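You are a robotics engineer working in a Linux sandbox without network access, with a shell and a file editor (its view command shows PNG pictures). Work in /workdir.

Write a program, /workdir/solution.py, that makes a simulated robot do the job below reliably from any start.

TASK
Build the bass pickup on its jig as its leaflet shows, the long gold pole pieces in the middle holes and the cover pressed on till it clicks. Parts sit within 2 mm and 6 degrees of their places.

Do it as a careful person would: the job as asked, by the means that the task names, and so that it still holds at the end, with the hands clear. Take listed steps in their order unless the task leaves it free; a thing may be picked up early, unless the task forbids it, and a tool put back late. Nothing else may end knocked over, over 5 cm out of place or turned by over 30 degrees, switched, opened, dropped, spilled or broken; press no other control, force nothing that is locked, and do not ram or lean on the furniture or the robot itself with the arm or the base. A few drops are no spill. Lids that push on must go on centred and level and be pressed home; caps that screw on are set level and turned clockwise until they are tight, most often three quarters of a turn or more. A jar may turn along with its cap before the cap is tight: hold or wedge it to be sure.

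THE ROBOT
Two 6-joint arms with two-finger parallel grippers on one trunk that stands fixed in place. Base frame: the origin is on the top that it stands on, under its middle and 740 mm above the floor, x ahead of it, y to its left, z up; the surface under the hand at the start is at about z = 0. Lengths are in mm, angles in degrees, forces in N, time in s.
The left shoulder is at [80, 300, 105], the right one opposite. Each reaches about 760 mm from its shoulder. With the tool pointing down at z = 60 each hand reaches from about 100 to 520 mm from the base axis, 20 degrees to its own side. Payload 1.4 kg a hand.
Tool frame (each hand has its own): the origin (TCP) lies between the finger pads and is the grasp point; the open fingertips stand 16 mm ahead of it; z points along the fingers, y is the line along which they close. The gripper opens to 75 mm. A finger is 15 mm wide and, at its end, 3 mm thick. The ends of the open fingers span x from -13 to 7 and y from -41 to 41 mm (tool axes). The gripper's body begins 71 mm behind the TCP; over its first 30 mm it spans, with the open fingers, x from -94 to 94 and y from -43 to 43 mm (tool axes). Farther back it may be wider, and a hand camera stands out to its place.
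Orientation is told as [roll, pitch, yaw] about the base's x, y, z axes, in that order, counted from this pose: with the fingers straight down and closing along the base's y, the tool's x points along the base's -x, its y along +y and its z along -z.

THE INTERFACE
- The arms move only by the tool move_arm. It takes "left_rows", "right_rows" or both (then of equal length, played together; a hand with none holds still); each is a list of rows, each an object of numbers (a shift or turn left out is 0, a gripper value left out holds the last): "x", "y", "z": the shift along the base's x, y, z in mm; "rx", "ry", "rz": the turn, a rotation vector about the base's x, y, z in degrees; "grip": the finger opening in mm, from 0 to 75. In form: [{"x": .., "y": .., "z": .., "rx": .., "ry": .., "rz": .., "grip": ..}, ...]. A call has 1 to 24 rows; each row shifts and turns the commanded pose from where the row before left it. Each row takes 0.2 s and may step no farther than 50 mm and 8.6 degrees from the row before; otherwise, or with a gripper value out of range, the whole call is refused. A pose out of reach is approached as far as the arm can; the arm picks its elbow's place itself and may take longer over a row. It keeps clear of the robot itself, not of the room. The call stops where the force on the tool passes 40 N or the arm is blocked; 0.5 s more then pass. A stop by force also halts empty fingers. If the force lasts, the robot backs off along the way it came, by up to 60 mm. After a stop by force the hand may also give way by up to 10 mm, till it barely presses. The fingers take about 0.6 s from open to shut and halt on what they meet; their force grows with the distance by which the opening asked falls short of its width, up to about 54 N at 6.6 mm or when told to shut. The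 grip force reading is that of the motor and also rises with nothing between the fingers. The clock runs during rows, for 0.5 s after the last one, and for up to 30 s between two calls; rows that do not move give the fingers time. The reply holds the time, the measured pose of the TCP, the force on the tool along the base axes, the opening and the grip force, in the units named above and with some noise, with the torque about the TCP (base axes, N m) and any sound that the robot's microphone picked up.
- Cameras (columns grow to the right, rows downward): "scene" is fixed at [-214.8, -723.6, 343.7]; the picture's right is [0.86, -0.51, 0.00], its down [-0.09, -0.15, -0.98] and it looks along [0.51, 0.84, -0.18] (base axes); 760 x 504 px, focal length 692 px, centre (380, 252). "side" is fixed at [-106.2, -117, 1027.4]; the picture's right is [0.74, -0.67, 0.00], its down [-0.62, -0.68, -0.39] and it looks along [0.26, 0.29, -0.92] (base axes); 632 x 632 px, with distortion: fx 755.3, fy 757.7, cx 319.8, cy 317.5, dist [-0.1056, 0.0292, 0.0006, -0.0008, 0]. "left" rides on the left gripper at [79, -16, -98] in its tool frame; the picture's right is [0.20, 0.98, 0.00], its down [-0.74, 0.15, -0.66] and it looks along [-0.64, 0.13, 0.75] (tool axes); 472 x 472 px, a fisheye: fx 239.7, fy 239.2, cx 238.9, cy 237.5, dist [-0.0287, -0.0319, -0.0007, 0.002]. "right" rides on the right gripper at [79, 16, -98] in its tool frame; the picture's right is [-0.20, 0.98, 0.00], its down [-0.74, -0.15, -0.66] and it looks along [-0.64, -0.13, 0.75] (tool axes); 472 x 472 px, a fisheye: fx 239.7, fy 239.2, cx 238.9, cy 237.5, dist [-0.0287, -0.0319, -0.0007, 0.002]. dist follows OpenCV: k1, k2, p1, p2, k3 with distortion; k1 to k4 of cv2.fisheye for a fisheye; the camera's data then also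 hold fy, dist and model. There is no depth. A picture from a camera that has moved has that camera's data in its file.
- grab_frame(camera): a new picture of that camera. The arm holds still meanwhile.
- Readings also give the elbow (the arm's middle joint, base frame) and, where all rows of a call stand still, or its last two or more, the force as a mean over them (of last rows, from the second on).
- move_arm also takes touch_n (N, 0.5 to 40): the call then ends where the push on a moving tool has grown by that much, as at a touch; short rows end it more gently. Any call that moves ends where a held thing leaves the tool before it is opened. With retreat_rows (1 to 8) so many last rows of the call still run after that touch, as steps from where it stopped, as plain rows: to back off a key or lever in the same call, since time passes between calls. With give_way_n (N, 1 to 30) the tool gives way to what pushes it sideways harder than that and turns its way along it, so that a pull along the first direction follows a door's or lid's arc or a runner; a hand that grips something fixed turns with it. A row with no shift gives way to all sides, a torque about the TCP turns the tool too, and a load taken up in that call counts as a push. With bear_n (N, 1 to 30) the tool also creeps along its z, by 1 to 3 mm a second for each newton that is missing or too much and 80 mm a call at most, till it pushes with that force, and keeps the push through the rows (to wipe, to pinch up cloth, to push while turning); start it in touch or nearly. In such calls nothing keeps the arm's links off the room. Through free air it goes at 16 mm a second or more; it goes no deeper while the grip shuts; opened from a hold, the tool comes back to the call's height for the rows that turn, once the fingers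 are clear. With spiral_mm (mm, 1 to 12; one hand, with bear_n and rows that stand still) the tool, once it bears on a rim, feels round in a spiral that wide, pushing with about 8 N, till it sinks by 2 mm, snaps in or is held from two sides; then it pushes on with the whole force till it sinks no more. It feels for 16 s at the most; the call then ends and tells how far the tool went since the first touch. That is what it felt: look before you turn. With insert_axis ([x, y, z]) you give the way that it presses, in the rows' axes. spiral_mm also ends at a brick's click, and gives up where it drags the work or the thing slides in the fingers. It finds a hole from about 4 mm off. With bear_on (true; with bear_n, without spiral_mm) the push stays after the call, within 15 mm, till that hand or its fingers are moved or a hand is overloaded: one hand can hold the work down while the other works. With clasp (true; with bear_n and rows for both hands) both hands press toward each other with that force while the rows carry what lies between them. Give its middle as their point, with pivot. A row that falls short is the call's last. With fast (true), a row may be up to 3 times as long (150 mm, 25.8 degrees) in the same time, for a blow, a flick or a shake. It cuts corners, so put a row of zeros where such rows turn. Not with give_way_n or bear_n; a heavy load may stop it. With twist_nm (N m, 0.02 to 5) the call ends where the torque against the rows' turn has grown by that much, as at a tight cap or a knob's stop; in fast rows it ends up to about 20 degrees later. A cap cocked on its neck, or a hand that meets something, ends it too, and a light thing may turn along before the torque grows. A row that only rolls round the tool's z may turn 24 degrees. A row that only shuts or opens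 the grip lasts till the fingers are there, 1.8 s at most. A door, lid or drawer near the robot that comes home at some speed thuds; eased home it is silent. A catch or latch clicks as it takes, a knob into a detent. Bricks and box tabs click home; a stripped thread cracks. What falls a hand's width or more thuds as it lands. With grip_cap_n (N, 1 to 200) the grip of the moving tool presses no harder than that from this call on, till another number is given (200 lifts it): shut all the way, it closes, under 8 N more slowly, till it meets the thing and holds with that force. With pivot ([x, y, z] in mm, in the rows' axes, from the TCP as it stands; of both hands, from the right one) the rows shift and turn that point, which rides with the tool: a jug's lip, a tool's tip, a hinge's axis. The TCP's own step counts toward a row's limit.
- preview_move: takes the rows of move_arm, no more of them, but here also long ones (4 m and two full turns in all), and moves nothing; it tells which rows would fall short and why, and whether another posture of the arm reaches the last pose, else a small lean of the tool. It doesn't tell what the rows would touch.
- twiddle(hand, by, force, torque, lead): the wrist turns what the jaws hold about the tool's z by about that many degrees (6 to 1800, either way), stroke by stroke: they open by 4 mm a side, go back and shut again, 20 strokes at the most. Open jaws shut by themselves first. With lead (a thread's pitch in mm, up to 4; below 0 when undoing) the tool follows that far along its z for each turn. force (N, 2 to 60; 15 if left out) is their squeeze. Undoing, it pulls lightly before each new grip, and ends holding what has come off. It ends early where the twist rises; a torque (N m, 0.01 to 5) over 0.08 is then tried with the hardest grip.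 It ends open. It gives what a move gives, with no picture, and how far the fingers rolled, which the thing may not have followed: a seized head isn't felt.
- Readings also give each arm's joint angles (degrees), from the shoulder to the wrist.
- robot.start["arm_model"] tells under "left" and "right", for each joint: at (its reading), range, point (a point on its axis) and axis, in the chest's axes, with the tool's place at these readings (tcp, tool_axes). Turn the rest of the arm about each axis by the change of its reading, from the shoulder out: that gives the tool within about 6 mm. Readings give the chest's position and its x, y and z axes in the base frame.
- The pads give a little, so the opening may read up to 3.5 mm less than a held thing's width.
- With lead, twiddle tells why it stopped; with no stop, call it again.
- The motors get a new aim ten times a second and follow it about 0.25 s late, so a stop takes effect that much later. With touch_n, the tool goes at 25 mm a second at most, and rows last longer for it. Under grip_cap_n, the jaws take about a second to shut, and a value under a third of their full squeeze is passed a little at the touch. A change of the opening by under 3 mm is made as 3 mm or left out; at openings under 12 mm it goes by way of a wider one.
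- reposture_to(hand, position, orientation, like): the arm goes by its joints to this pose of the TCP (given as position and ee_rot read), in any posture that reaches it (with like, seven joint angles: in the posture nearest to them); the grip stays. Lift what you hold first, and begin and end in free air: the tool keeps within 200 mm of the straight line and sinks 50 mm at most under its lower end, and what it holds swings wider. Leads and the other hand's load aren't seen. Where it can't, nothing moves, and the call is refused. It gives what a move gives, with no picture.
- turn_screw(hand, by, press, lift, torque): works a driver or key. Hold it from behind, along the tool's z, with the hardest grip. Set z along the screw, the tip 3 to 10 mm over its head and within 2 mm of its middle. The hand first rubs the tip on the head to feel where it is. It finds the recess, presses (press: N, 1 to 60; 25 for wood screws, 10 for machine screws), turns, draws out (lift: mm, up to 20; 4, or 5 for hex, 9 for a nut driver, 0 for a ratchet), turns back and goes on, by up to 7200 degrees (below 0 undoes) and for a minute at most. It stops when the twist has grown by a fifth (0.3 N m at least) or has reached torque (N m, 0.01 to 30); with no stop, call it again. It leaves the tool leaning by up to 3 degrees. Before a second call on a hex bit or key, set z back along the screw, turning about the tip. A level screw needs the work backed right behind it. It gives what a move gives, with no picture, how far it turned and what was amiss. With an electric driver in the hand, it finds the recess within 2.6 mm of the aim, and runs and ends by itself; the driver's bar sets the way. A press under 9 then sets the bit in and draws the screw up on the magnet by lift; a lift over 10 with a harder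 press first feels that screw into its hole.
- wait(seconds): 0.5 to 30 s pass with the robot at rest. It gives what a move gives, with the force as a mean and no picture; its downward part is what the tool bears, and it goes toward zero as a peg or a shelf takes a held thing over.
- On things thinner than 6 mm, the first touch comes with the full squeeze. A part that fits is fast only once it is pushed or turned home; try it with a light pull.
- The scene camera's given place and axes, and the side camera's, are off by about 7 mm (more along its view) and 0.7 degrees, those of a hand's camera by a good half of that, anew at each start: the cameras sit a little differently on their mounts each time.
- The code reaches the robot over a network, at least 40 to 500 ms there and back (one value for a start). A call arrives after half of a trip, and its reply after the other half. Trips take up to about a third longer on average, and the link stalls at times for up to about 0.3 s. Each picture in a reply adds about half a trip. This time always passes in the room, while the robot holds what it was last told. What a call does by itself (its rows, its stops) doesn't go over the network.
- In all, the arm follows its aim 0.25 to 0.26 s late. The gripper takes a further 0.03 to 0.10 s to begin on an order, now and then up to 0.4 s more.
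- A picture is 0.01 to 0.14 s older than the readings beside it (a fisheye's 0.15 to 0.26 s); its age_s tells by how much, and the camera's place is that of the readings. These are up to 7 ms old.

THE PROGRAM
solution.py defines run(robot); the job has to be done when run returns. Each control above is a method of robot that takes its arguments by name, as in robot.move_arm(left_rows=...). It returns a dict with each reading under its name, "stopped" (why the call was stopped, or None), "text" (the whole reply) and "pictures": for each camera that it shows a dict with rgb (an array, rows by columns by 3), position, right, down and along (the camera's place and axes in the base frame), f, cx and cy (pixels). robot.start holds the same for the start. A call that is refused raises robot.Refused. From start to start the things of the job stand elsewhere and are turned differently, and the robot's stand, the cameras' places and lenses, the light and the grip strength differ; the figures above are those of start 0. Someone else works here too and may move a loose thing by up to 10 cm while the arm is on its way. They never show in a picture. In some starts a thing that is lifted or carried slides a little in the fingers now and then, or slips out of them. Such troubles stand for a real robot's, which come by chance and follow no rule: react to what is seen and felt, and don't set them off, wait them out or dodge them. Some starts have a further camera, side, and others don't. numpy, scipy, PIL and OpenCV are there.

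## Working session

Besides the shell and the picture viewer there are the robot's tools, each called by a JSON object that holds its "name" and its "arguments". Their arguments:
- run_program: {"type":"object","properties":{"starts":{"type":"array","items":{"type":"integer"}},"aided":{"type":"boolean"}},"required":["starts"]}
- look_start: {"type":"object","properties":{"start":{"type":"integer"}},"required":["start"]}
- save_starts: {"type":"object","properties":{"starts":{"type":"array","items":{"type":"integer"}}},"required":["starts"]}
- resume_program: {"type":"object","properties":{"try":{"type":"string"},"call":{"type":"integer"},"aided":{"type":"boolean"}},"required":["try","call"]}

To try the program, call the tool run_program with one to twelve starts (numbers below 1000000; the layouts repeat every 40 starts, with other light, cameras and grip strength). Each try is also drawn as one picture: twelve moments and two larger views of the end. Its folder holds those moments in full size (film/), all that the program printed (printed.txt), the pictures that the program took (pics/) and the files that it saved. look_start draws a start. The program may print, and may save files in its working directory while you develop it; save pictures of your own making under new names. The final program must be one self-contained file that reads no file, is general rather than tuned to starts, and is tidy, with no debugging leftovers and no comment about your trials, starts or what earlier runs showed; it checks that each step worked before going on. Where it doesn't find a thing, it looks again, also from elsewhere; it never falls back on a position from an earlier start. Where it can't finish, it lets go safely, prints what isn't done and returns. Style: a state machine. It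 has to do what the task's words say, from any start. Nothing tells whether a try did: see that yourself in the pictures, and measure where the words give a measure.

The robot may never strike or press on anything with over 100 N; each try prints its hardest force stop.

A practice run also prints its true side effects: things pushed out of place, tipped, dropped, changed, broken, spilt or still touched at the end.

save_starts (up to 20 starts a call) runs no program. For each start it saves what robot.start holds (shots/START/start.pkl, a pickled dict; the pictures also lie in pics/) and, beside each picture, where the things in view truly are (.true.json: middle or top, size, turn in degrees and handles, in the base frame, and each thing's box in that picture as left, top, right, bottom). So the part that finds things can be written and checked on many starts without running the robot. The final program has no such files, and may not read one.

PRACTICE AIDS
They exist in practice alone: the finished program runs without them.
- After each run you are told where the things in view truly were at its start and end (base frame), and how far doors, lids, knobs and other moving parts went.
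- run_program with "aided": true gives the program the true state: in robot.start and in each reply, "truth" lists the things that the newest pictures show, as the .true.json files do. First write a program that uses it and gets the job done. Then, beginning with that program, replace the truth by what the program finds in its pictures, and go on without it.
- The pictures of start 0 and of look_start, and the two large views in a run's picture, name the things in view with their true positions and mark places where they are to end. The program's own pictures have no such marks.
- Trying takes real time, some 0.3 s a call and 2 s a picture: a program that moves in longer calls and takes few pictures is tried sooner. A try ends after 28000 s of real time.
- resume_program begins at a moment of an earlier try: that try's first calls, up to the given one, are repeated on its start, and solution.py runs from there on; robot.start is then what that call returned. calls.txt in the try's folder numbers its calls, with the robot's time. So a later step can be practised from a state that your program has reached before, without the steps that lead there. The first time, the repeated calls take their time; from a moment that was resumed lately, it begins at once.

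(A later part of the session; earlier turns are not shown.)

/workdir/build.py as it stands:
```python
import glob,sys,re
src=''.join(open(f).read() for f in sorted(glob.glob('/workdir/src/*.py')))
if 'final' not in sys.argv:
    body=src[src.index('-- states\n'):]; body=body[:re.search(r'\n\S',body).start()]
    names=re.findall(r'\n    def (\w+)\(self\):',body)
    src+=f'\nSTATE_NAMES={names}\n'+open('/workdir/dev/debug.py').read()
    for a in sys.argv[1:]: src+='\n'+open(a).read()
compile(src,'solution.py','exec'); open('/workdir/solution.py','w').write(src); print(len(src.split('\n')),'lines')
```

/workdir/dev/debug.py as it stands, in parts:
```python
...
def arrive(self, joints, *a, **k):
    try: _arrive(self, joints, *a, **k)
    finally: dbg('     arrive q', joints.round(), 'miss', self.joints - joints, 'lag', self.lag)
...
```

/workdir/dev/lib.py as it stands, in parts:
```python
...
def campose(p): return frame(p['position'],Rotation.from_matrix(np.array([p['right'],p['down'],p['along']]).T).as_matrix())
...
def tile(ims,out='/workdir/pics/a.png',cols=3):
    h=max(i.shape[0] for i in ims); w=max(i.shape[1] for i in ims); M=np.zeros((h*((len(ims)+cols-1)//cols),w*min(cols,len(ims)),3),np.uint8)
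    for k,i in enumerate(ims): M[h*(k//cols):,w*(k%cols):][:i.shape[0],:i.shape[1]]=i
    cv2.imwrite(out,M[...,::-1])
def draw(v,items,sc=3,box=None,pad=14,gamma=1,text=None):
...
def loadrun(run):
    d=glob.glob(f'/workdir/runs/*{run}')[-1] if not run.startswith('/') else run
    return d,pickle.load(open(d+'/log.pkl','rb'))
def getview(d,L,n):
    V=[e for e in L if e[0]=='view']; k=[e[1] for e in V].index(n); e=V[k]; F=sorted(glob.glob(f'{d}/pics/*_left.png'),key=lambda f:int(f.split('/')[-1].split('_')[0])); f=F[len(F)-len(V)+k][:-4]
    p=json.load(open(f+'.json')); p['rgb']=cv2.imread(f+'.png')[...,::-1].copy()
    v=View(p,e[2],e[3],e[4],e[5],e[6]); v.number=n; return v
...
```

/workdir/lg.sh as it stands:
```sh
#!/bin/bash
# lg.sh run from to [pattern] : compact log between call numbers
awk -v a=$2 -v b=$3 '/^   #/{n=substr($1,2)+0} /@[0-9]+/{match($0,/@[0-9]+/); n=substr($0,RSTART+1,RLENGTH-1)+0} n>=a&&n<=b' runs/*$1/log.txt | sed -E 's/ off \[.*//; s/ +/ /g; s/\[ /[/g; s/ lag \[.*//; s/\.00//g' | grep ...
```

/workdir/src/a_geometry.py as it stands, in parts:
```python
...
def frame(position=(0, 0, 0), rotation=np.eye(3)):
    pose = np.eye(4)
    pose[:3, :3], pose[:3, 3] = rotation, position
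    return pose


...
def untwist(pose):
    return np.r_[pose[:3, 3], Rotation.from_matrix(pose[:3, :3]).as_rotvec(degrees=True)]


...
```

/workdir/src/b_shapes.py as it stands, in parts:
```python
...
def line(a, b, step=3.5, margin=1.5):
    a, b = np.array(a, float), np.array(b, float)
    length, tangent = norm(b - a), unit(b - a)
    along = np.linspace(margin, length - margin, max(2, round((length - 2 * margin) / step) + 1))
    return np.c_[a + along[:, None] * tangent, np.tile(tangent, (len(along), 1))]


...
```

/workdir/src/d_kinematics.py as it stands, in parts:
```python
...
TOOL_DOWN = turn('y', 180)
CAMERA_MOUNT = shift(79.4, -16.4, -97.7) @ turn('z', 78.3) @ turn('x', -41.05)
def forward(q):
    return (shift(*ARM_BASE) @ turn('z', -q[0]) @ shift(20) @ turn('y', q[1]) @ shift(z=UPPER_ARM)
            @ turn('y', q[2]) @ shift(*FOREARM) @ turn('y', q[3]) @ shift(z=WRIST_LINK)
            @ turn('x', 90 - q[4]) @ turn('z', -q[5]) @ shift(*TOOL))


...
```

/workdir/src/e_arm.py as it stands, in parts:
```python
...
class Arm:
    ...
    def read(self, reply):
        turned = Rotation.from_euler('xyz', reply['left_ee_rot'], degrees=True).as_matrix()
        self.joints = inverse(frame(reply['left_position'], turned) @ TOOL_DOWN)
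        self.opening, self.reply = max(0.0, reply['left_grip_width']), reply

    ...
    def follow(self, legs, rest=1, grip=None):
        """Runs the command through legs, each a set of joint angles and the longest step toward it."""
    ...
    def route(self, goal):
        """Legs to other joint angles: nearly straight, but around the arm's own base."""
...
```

View /workdir/pics/a.png

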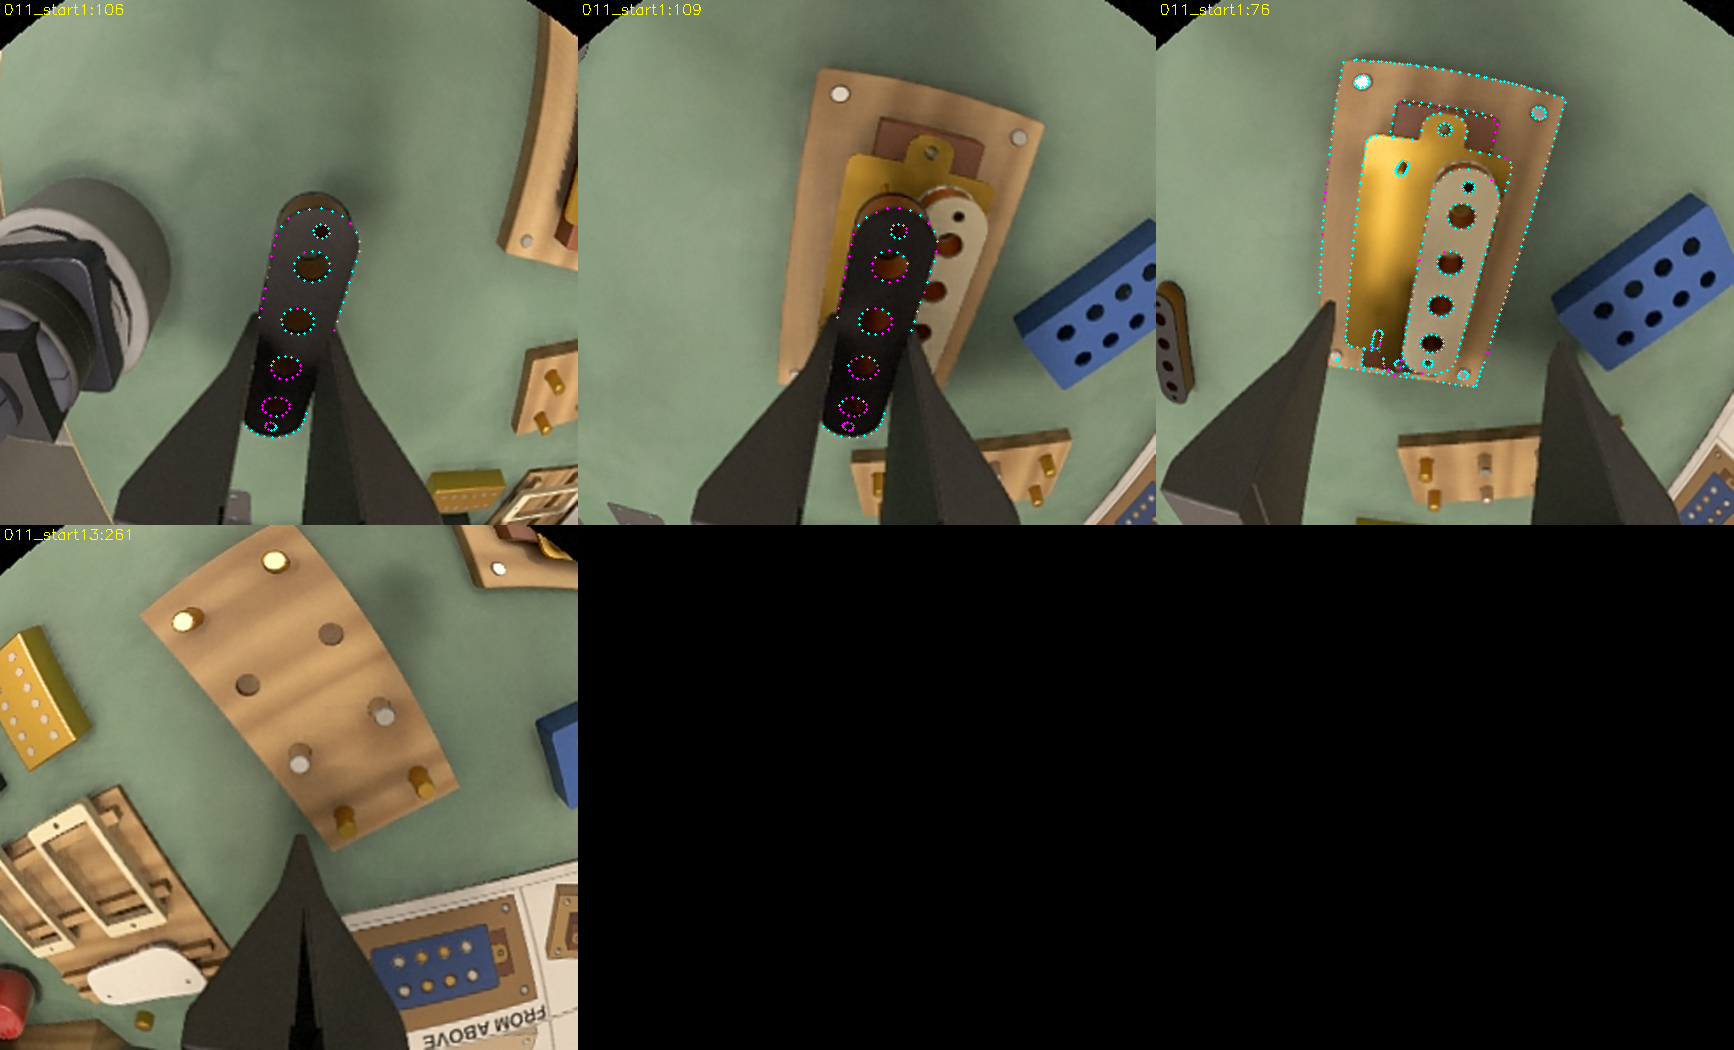

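```bash
cd /workdir && ./lg.sh 011_start13 250 262 | cut -c1-130 | tail -24; ./lg.sh 011_start13 122 140 'arrive|error'; python - <<'EOF'
exec(open('/workdir/dev/lib.py').read())
d,L=loadrun('011_start13')
import re
pos={}
for l in open(d+'/log.txt'):
    m=re.match(r'   #(\d+) .*? \[(.*?)\] F',l)
    if m: pos[int(m[1])]=np.array(eval(m[2]))
for e in L:
    if e[0]=='view' and 122<e[1]<142 and e[1]-1 in pos: print(e[1],forward(e[2])[:3,3]-pos[e[1]-1], e[2])
EOF
```

```text
 fit@250 sight_source d [0.15 0.11 0.19 -0.14 0.20 0] sup 0.75 col 1 seen 0.85
 >approach error [1.51 1.17 -2.17 0.17 -0.31 -0.12]
 #251 t355 move n9 [360.8, 117.1, 50.7] F [3.5, -0.5, 3.1] g 22.0 0.0 
 arrive q [31 25 91 60 89 -0] miss [-0.18 -0.40 0.53 -0.41 -0.04 -0.08]
 fit@252 sight_source d [-0.09 0.01 -0.18 0.06 -0.12 0.01] sup 0.80 col 1 seen 0.85
 >approach error [-0.79 -2 -0.06 -0.21 0.23 0.06]
 #253 t358 move n9 [359.6, 115.7, 51.1] F [-0.5, 2.3, 1.2] g 22.0 0.0 
 arrive q [31 25 91 60 89 0] miss [0.04 -0.33 0.32 -0.13 -0.17 -0.18]
 fit@254 sight_source d [0.10 -0.03 -0.26 0.13 -0.02 -0.04] sup 0.82 col 1 seen 0.85
 >approach error [-0.84 -0.15 0.88 -0.29 0.20 -0.25]
STATE take 5
 #255 t360 move n8 [362.1, 114.2, 42.7] F [-1.0, 1.3, 4.4] g 22.0 0.0 
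 #257 t361 move n2 [361.1, 113.3, 43.2] F [-0.7, 0.9, 4.4] g 0.0 42.5 
 fit@258 sight_source d [-0.09 0.11 -0.24 -0.14 0.11 0.03] sup 0.82 col 1 seen 0.82
 #259 t363 move n7 [361.8, 114.4, 58.8] F [0.7, 1.2, -4.2] g 0.0 42.2 
 #260 t365 move n5 [363.1, 114.3, 98.5] F [0.2, 0.6, -5.3] g 0.0 42.4 
 arrive q [-18 -20 131 65 90 72] miss [-0.65 0.39 0.20 -0.36 0.39 -0.72]
 >align error [-5.57 -1.89 5.64 -0.31 0.62 -0.15]
 arrive q [-18 -19 132 63 90 72] miss [-0.22 -0.04 -0.12 0.14 0.02 -0.07]
 >align error [-2.83 -0.37 0.27 0.03 0.07 0.04]
 arrive q [-18 -19 132 63 90 72] miss [0.23 -0.12 0.28 -0.12 -0.01 0.17]
 >align error [-1.22 -1.04 -1.07 0.01 0.17 -0.21]
 arrive q [-18 -19 132 63 89 72] miss [0.28 0.13 0.34 -0.14 -0.13 0.14]
 >align error [-0.26 -1.46 -1.88 -0.18 -0 -0.29]
 arrive q [-18 -19 132 64 89 72] miss [-0.06 -0.11 -0.34 0.08 -0.01 0.22]
 >align error [-2.23 1.40 1.59 0.46 -0.06 0.29]
 arrive q [-18 -19 132 64 90 72] miss [0.02 0.16 -0.10 0.06 -0.03 -0.02]
 >align error [-1.54 0.11 0.10 -0.19 0.03 -0.12]
 arrive q [-18 -19 132 64 89 72] miss [0.25 0.09 -0.11 -0.14 0.10 0.17]
 >align error [-1.79 0.94 0.04 0.28 0.15 -0.14]
 arrive q [-18 -18 132 64 89 72] miss [-0.10 0.09 0.04 -0.11 -0.01 -0.09]
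124 [ 0.39  0.73 -0.23] [-31.90  20.23  88.72  69.52  91.54 -43.20]
127 [-0.22  2.21 -0.16] [-19.31 -19.17 131.07  64.74  90.38  70.59]
129 [-0.62  2.24  0.11] [-19.06 -19.02 132.20  63.38  89.72  71.04]
131 [-0.53  1.96 -0.25] [-18.59 -19.13 132.59  63.20  89.65  71.35]
133 [-0.25  1.97  0.04] [-18.59 -18.72 132.52  63.30  89.37  71.36]
135 [-0.37  1.66 -0.01] [-18.98 -18.75 131.68  63.66  89.31  71.44]
137 [-0.15  2.01 -0.01] [-18.77 -18.36 131.79  63.71  89.48  71.29]
139 [-0.02  2.14 -0.17] [-18.80 -18.43 131.85  63.41  89.45  71.26]
141 [-0.26  2.16 -0.03] [-19.15 -18.28 131.89  63.52  89.38  71.04]
```

```bash
cd /workdir && python - <<'EOF'
exec(open('/workdir/dev/lib.py').read())
A=[]
for s in range(40):
    st=pickle.load(open(f'shots/{s}/start.pkl','rb'))
    H=frame(st['left_position'],Rotation.from_euler('xyz',st['left_ee_rot'],degrees=True).as_matrix())@TOOL_DOWN
    G=inv(H)@campose(st['pictures']['left']); A.append(np.r_[G[:3,3]-CAMERA_MOUNT[:3,3],untwist(inv(CAMERA_MOUNT)@G)[3:]])
A=np.array(A); print(A[[0,1,2,13]],A.mean(0),A.std(0),abs(A).max(0),sep='\n')
EOF
cat > dev/h3.py <<'EOF'
def hook(job,spy):
    def go():
        A=job.arm; R=[]
        def rec(tag): R.append((tag,A.command.copy(),A.joints.copy(),A.reply['left_force']))
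        for pi,q in enumerate((np.array([31,20,88,70,89,0.]),np.array([-18,-19,125,70,90,60.]))):
            A.arrive(q,A.route(q)); rec((pi,'start'))
            for sgn,n in ((1,14),(-1,26),(1,26)):
                for i in range(n):
                    A.follow([(A.command+sgn*A.WAY*0.2,40)],rest=1); rec((pi,'ramp'))
            rng=np.random.default_rng(1)
            for tag,run,step in (('one3',3.0,50),('one4',4.5,50),('med',3.5,6),('slow',3.5,2.5)):
                for i in range(8):
                    g=q+rng.uniform(-.5,.5,6)
                    A.follow([(g-A.WAY*run,50)],rest=1); rec((pi,tag,'back'))
                    A.follow([(g,step)],rest=2); rec((pi,tag))
            for tag,amps in (('dith',[3,-2.5,2,-1.6,1.2,-.9,.6,-.3,0]),):
                for i in range(8):
                    g=q+rng.uniform(-.5,.5,6)
                    A.follow([(g+A.WAY*a*np.array([.5,1,1,1,1,1]),50) for a in amps],rest=2); rec((pi,tag))
            for i in range(3): A.follow([],rest=10); rec((pi,'wait'))
        pickle.dump(R,open('id.pkl','wb'))
    job.run=go
EOF
python build.py dev/h3.py
```

```text
[[ 0.63  0.45  0.12  0.00  0.01 -0.04]
 [-0.44  0.77  0.09 -0.08  0.00  0.00]
 [-1.88  0.03  0.07  0.03  0.05 -0.05]
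 [-0.62  1.07 -0.05  0.01 -0.01  0.07]]
[-0.87  0.27  0.12  0.00  0.01  0.00]
[ 0.77  0.67  0.35  0.05  0.06  0.04]
[ 2.56  1.33  2.09  0.13  0.16  0.07]
1214 lines
```

{"name": "run_program", "arguments": {"starts": [13,1]}}

```text
start 13: the program ran to its end; ended at 392 s after 284 calls; force stops 0; side effects: none; picture: runs/012_start13/film.png
truly, at the start (base frame, mm): brass baseplate middle [176.0, 175.0, 7.0], turned 89.0 degrees; black coil middle [330.0, 498.0, 8.0], turned -12.0 degrees; cream coil middle [113.0, 424.0, 8.0], turned -3.0 degrees; short silver pole piece middle [322.0, 117.0, 16.0], turned -76.0 degrees; long gold pole piece middle [390.0, 176.0, 17.0], turned -76.0 degrees; long gold pole piece middle [274.0, 148.0, 17.0], turned -76.0 degrees; short silver pole piece middle [361.0, 126.0, 16.0], turned -76.0 degrees; short silver pole piece middle [351.0, 167.0, 16.0], turned -76.0 degrees; long gold pole piece middle [284.0, 107.0, 17.0], turned -76.0 degrees; long gold pole piece middle [400.0, 136.0, 17.0], turned -76.0 degrees; short silver pole piece middle [313.0, 158.0, 16.0], turned -76.0 degrees; blue pickup cover middle [395.0, 303.0, 9.0], turned -76.0 degrees; bass pickup leaflet middle [584.0, 293.0, 133.0], turned -93.0 degrees; pole piece holder middle [337.0, 142.0, 6.0], turned -76.0 degrees; cream pickup ring middle [385.0, -92.0, 18.0], turned -90.0 degrees; preamp battery middle [275.0, -125.0, 9.0], turned 0.0 degrees
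truly, at the end (base frame, mm): brass baseplate middle [176.0, 175.0, 7.0], turned 89.0 degrees; black coil middle [330.0, 498.0, 8.0], turned -12.0 degrees; cream coil middle [113.0, 424.0, 8.0], turned -3.0 degrees; short silver pole piece middle [322.0, 117.0, 16.0], turned -76.0 degrees; long gold pole piece middle [390.0, 176.0, 17.0], turned -76.0 degrees; long gold pole piece middle [274.0, 148.0, 17.0], turned -76.0 degrees; short silver pole piece middle [361.0, 126.0, 16.0], turned -76.0 degrees; short silver pole piece middle [351.0, 167.0, 16.0], turned -76.0 degrees; long gold pole piece middle [284.0, 107.0, 17.0], turned -76.0 degrees; long gold pole piece middle [400.0, 136.0, 17.0], turned -76.0 degrees; short silver pole piece middle [313.0, 158.0, 16.0], turned -76.0 degrees; blue pickup cover middle [395.0, 303.0, 9.0], turned -76.0 degrees; baseplate rest middle [235.0, 478.0, 8.0], turned -90.0 degrees; pole piece holder middle [337.0, 142.0, 6.0], turned -76.0 degrees; cream pickup ring middle [385.0, -92.0, 18.0], turned -90.0 degrees; preamp battery middle [275.0, -125.0, 9.0], turned 0.0 degrees
built 0 calls 284 sim 392 real 229

start 1: the program ran to its end; ended at 438 s after 284 calls; force stops 0; side effects: none; picture: runs/012_start1/film.png
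truly, at the start (base frame, mm): brass baseplate middle [212.0, 317.0, 17.0], turned 150.0 degrees; black coil middle [109.0, 20.0, 8.0], turned 84.0 degrees; cream coil middle [381.0, 241.0, 8.0], turned -79.0 degrees; short silver pole piece middle [339.0, -75.0, 16.0], turned -73.0 degrees; long gold pole piece middle [403.0, -11.0, 17.0], turned -73.0 degrees; long gold pole piece middle [288.0, -47.0, 17.0], turned -73.0 degrees; short silver pole piece middle [377.0, -63.0, 16.0], turned -73.0 degrees; short silver pole piece middle [365.0, -23.0, 16.0], turned -73.0 degrees; long gold pole piece middle [301.0, -87.0, 17.0], turned -73.0 degrees; long gold pole piece middle [415.0, -51.0, 17.0], turned -73.0 degrees; short silver pole piece middle [326.0, -35.0, 16.0], turned -73.0 degrees; blue pickup cover middle [380.0, 114.0, 9.0], turned -124.0 degrees; cream pickup ring middle [385.0, -292.0, 18.0], turned -90.0 degrees; ribbed parts board middle [430.0, -250.0, 7.0], turned -90.0 degrees; cream pickup ring middle [385.0, -208.0, 18.0], turned -90.0 degrees; white pickguard middle [481.0, -248.0, 16.0], turned -90.0 degrees
truly, at the end (base frame, mm): brass baseplate middle [212.0, 317.0, 17.0], turned 150.0 degrees; black coil middle [109.0, 20.0, 8.0], turned 84.0 degrees; cream coil middle [381.0, 241.0, 8.0], turned -79.0 degrees; short silver pole piece middle [339.0, -75.0, 16.0], turned -73.0 degrees; long gold pole piece middle [403.0, -11.0, 17.0], turned -73.0 degrees; long gold pole piece middle [288.0, -47.0, 17.0], turned -73.0 degrees; short silver pole piece middle [377.0, -63.0, 16.0], turned -73.0 degrees; short silver pole piece middle [365.0, -23.0, 16.0], turned -73.0 degrees; long gold pole piece middle [301.0, -87.0, 17.0],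 turned -73.0 degrees; long gold pole piece middle [415.0, -51.0, 17.0], turned -73.0 degrees; short silver pole piece middle [326.0, -35.0, 16.0], turned -73.0 degrees; blue pickup cover middle [380.0, 114.0, 9.0], turned -124.0 degrees; baseplate rest middle [249.0, 291.0, 8.0], turned -116.0 degrees; cream pickup ring middle [385.0, -292.0, 18.0], turned -90.0 degrees; ribbed parts board middle [430.0, -250.0, 7.0], turned -90.0 degrees; cream pickup ring middle [385.0, -208.0, 18.0], turned -90.0 degrees
built 0 calls 284 sim 438 real 248
```

```bash
cd /workdir && python - <<'EOF'
exec(open('/workdir/dev/lib.py').read())
def plot(series,w=290,h=200,title=''):
    im=np.full((h,w,3),255,np.uint8); A=np.concatenate(series); lo,hi=A.min()-.1,A.max()+.1
    for y in np.arange(np.ceil(lo),hi,1): cv2.line(im,(0,int((hi-y)/(hi-lo)*h)),(w,int((hi-y)/(hi-lo)*h)),(220,220,220))
    for s,c in zip(series,((0,0,255),(255,0,0),(0,160,0))):
        p=np.c_[np.linspace(2,w-2,len(s)),(hi-s)/(hi-lo)*h].astype(np.int32); cv2.polylines(im,[p],False,c,1)
    cv2.putText(im,title,(3,12),0,.4,(0,0,0)); return im
ims=[]
for run in ('012_start13','012_start1'):
    R=pickle.load(open(f'runs/{run}/id.pkl','rb'))
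    for pi in (0,1):
        r=[x for x in R if x[0] in((pi,'ramp'),(pi,'start'))]; C=np.array([x[1] for x in r]); J=np.array([x[2] for x in r])
        for j in range(6): ims.append(plot([C[:,j],J[:,j]],title=f'{run} p{pi} J{j+1}'))
        for tag in ('one3','one4','med','slow','dith','wait'):
            r=[x for x in R if x[0]==(pi,tag)]; D=np.array([x[1]-x[2] for x in r]); E=np.array([forward(x[1])[:3,3]-forward(x[2])[:3,3] for x in r])
            b=[x for x in R if x[0]==(pi,tag,'back')]
            print(run[4:],pi,tag.ljust(4),D.mean(0),D[1:].std(0),E[1:].std(0),np.mean([x[1]-x[2] for x in b[1:]],0) if b else '')
tile(ims,cols=6)
EOF
```

```text
start13 0 one3 [ 0.23  1.02  0.83 -1.15  1.23  0.83] [ 0.18  0.25  0.31  0.22  0.06  0.18] [ 0.69  1.18  1.00] [-0.22 -1.76 -0.99  1.00 -1.28 -0.75]
start13 0 one4 [ 0.18  1.51 -0.34 -0.57  1.13  0.93] [ 0.19  0.34  0.55  0.67  0.10  0.14] [ 1.17  1.31  3.20] [-0.28 -0.59 -2.26  1.80 -1.43 -0.96]
start13 0 med  [ 0.40  1.42  0.74 -1.09  1.16  0.90] [ 0.07  0.13  0.18  0.12  0.11  0.05] [ 0.50  0.49  0.20] [-0.20 -1.38 -1.26  1.27 -1.29 -0.84]
start13 0 slow [ 0.46  1.47  0.84 -1.21  1.20  0.78] [ 0.11  0.06  0.16  0.13  0.13  0.13] [ 0.29  0.65  0.42] [-0.28 -1.60 -1.24  1.28 -1.29 -0.82]
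start13 0 dith [-0.02 -0.37 -0.17  0.30 -0.15  0.03] [ 0.11  0.21  0.43  0.15  0.10  0.09] [ 1.68  0.43  1.65] 
start13 0 wait [ 0.01 -0.39 -0.53  0.49 -0.16 -0.02] [ 0.00  0.01  0.02  0.01  0.00  0.00] [ 0.05  0.00  0.05] 
start13 1 one3 [ 0.09  0.56  0.99 -1.13  1.08  0.58] [ 0.15  0.30  0.21  0.32  0.13  0.18] [ 1.08  0.96  1.13] [-0.98 -0.98 -1.17  1.20 -1.24 -1.35]
start13 1 one4 [-0.25  0.39  0.80 -1.13  1.06  0.28] [ 0.36  0.23  0.38  0.22  0.08  0.37] [ 0.80  1.18  1.20] [-1.36 -0.52 -1.25  1.54 -1.51 -1.79]
start13 1 med  [ 0.01  0.58  0.94 -1.13  1.12  0.41] [ 0.17  0.17  0.12  0.18  0.12  0.26] [ 0.50  0.61  1.05] [-0.84 -0.71 -1.31  1.40 -1.32 -1.32]
start13 1 slow [ 0.09  0.62  0.81 -0.94  1.18  0.54] [ 0.15  0.15  0.12  0.16  0.08  0.20] [ 0.65  0.70  0.50] [-0.65 -0.94 -1.19  1.41 -1.29 -1.03]
start13 1 dith [-0.41  0.23 -0.56  0.59 -0.21 -0.31] [ 0.19  0.23  0.19  0.11  0.08  0.25] [ 0.53  0.72  1.11] 
start13 1 wait [-0.39  0.20 -0.47  0.57 -0.19 -0.15] [ 0.00  0.00  0.00  0.00  0.00  0.00] [ 0.00  0.00  0.00] 
start1 0 one3 [ 0.29  1.21  0.62 -1.17  1.09  0.71] [ 0.24  0.24  0.41  0.24  0.06  0.22] [ 1.63  1.41  1.27] [-0.42 -1.49 -1.23  1.28 -1.17 -0.79]
start1 0 one4 [ 0.35  1.12  0.30 -1.31  1.14  1.01] [ 0.23  0.39  0.46  0.37  0.08  0.22] [ 1.79  0.91  2.12] [-0.11 -1.03 -1.09  1.54 -1.21 -0.55]
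start1 0 med  [ 0.48  1.32  0.69 -1.32  1.03  0.63] [ 0.10  0.19  0.22  0.18  0.10  0.16] [ 0.40  0.56  0.63] [-0.28 -1.55 -0.93  1.31 -1.25 -0.81]
start1 0 slow [ 0.56  1.40  0.66 -1.21  1.03  0.73] [ 0.07  0.13  0.17  0.18  0.12  0.18] [ 0.62  0.40  0.41] [-0.27 -1.38 -1.08  1.27 -1.21 -0.72]
start1 0 dith [-0.01 -0.42  0.15  0.23 -0.16  0.14] [ 0.24  0.21  0.43  0.12  0.08  0.25] [ 1.21  1.79  1.13] 
start1 0 wait [-0.33 -0.65  0.09  0.07 -0.15  0.04] [ 0.00  0.02  0.02  0.01  0.00  0.00] [ 0.05  0.05  0.00] 
start1 1 one3 [-0.13  0.54  0.74 -1.37  0.95  0.11] [ 0.38  0.27  0.27  0.19  0.07  0.40] [ 0.62  1.29  0.65] [-1.13 -0.62 -1.16  1.30 -1.36 -1.44]
start1 1 one4 [-0.60  0.64  0.46 -1.31  0.90 -0.34] [ 0.35  0.29  0.19  0.20  0.13  0.41] [ 0.91  1.21  1.00] [-1.55 -0.26 -0.90  1.29 -1.47 -1.90]
start1 1 med  [ 0.26  0.41  0.91 -1.26  1.03  0.48] [ 0.19  0.16  0.22  0.15  0.15  0.15] [ 0.48  0.43  0.54] [-0.65 -0.93 -0.91  1.64 -1.25 -1.03]
start1 1 slow [ 0.25  0.56  0.55 -0.94  1.08  0.37] [ 0.16  0.31  0.23  0.15  0.08  0.15] [ 0.74  0.55  0.59] [-0.86 -0.64 -1.20  1.72 -1.25 -1.18]
start1 1 dith [-0.41  0.09 -0.09  0.44 -0.16 -0.35] [ 0.23  0.26  0.40  0.23  0.06  0.21] [ 1.22  1.04  1.29] 
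start1 1 wait [-0.36  0.34 -0.51  0.42 -0.10 -0.13] [ 0.00  0.01  0.02  0.01  0.00  0.00] [ 0.05  0.00  0.05] 
```

View /workdir/pics/a.png

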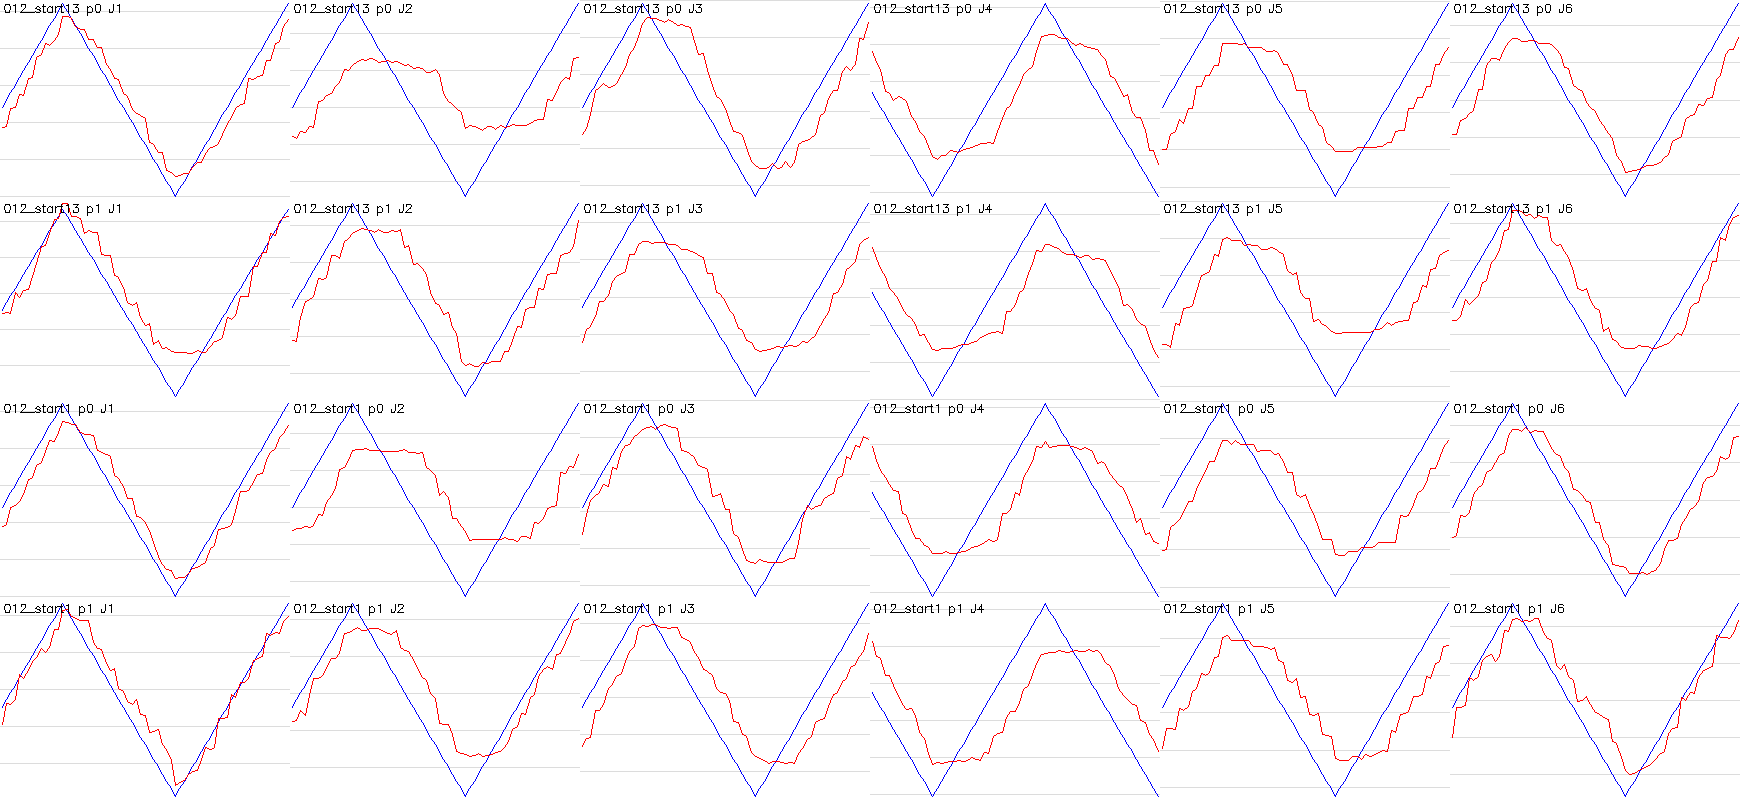

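```bash
cd /workdir && ./lg.sh 011_start13 184 203 'STATE|#' | cut -c1-100 | grep -v sight_both; python - <<'EOF'
exec(open('/workdir/dev/lib.py').read())
d,L=loadrun('011_start13'); V=[e[1] for e in L if e[0]=='view']; print([n for n in V if 183<n<204])
ims=[]
for n in [n for n in V if 183<n<204][-8:]:
    v=getview(d,L,n); ims.append(draw(v,[],4.4,np.array([188,180,288,300]),gamma=.75,text=str(n)))
tile(ims,cols=4)
for run in ('011_start13','011_start1','006_start0','006_start2','006_start24','006_start28','006_start34','006_start39','006_start6'):
    f=sorted(glob.glob(f'runs/{run}/pics/*left.png'))[3]; im=cv2.imread(f).astype(np.float32)
    g=cv2.GaussianBlur(im,(0,0),.6); g=cv2.blur(g,(1,2)); s=norm(g[:,2:]-g[:,:-2],axis=2)/2; l=g[:,1:-1].mean(2)
    print(run,[round(float(np.median(s[(l>a)&(l<b)])),2) for a,b in((8,30),(30,60),(60,100),(100,160))],round(float(np.median(s[100:370,100:370])),2))
EOF
```

```text
STATE take 3
 #185 t268 move n8 [320.1, 104.8, 37.5] F [1.5, 0.3, 4.6] g 22.5 0.1 
 #187 t269 move n2 [320.3, 105.1, 37.4] F [0.8, 0.0, 5.7] g 8.0 56.1 
 #189 t271 move n7 [319.0, 105.9, 48.4] F [0.7, 0.5, -4.8] g 8.0 55.4 
 #190 t273 move n6 [317.4, 108.1, 93.1] F [0.7, 0.7, -4.4] g 8.0 55.8 
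STATE align 3
 #192 t274 move n3 [317.2, 107.8, 96.1] F [-0.6, 0.5, -3.4] g 8.0 55.8 
 #193 t278 move n15 [275.9, 339.0, 89.0] F [-0.4, 1.9, 2.9] g 8.0 55.9 
 #195 t280 move n7 [273.9, 341.3, 78.5] F [-0.8, 0.5, 3.8] g 8.0 56.3 
STATE insert 3
 #197 t282 move n8 [274.0, 341.6, 64.1] F [0.5, 0.2, 3.4] g 8.0 56.1 
STATE release 3
 #199 t284 move n2 [274.1, 341.6, 63.9] F [-0.7, -0.3, 3.1] g 19.0 0.0 
 #200 t286 move n5 [274.6, 341.7, 88.4] F [0.5, 0.5, -4.7] g 19.0 0.0 
 #201 t287 move n2 [274.6, 341.7, 90.1] F [0.6, -0.2, -3.4] g 75.0 0.1 
STATE search 4
STATE inspect 4
 #203 t288 move n3 [275.9, 341.8, 95.9] F [-1.1, -1.0, -3.9] g 75.0 0.1 
[184, 186, 188, 191, 194, 196, 198, 202]
011_start13 [0.9, 2.16, 1.55, 1.24] 1.44
011_start1 [0.81, 2.3, 3.73, 1.24] 1.54
006_start0 [1.08, 2.86, 1.48, 1.77] 1.94
006_start2 [1.36, 2.31, 2.44, 1.54] 2.17
006_start24 [1.14, 2.45, 2.06, 1.53] 1.94
006_start28 [1.31, 3.25, 1.68, 1.71] 1.95
006_start34 [1.14, 3.7, 1.27, 1.53] 1.81
006_start39 [0.82, 3.19, 1.07, 1.82] 1.78
006_start6 [0.64, 2.41, 1.0, 0.97] 1.39
```

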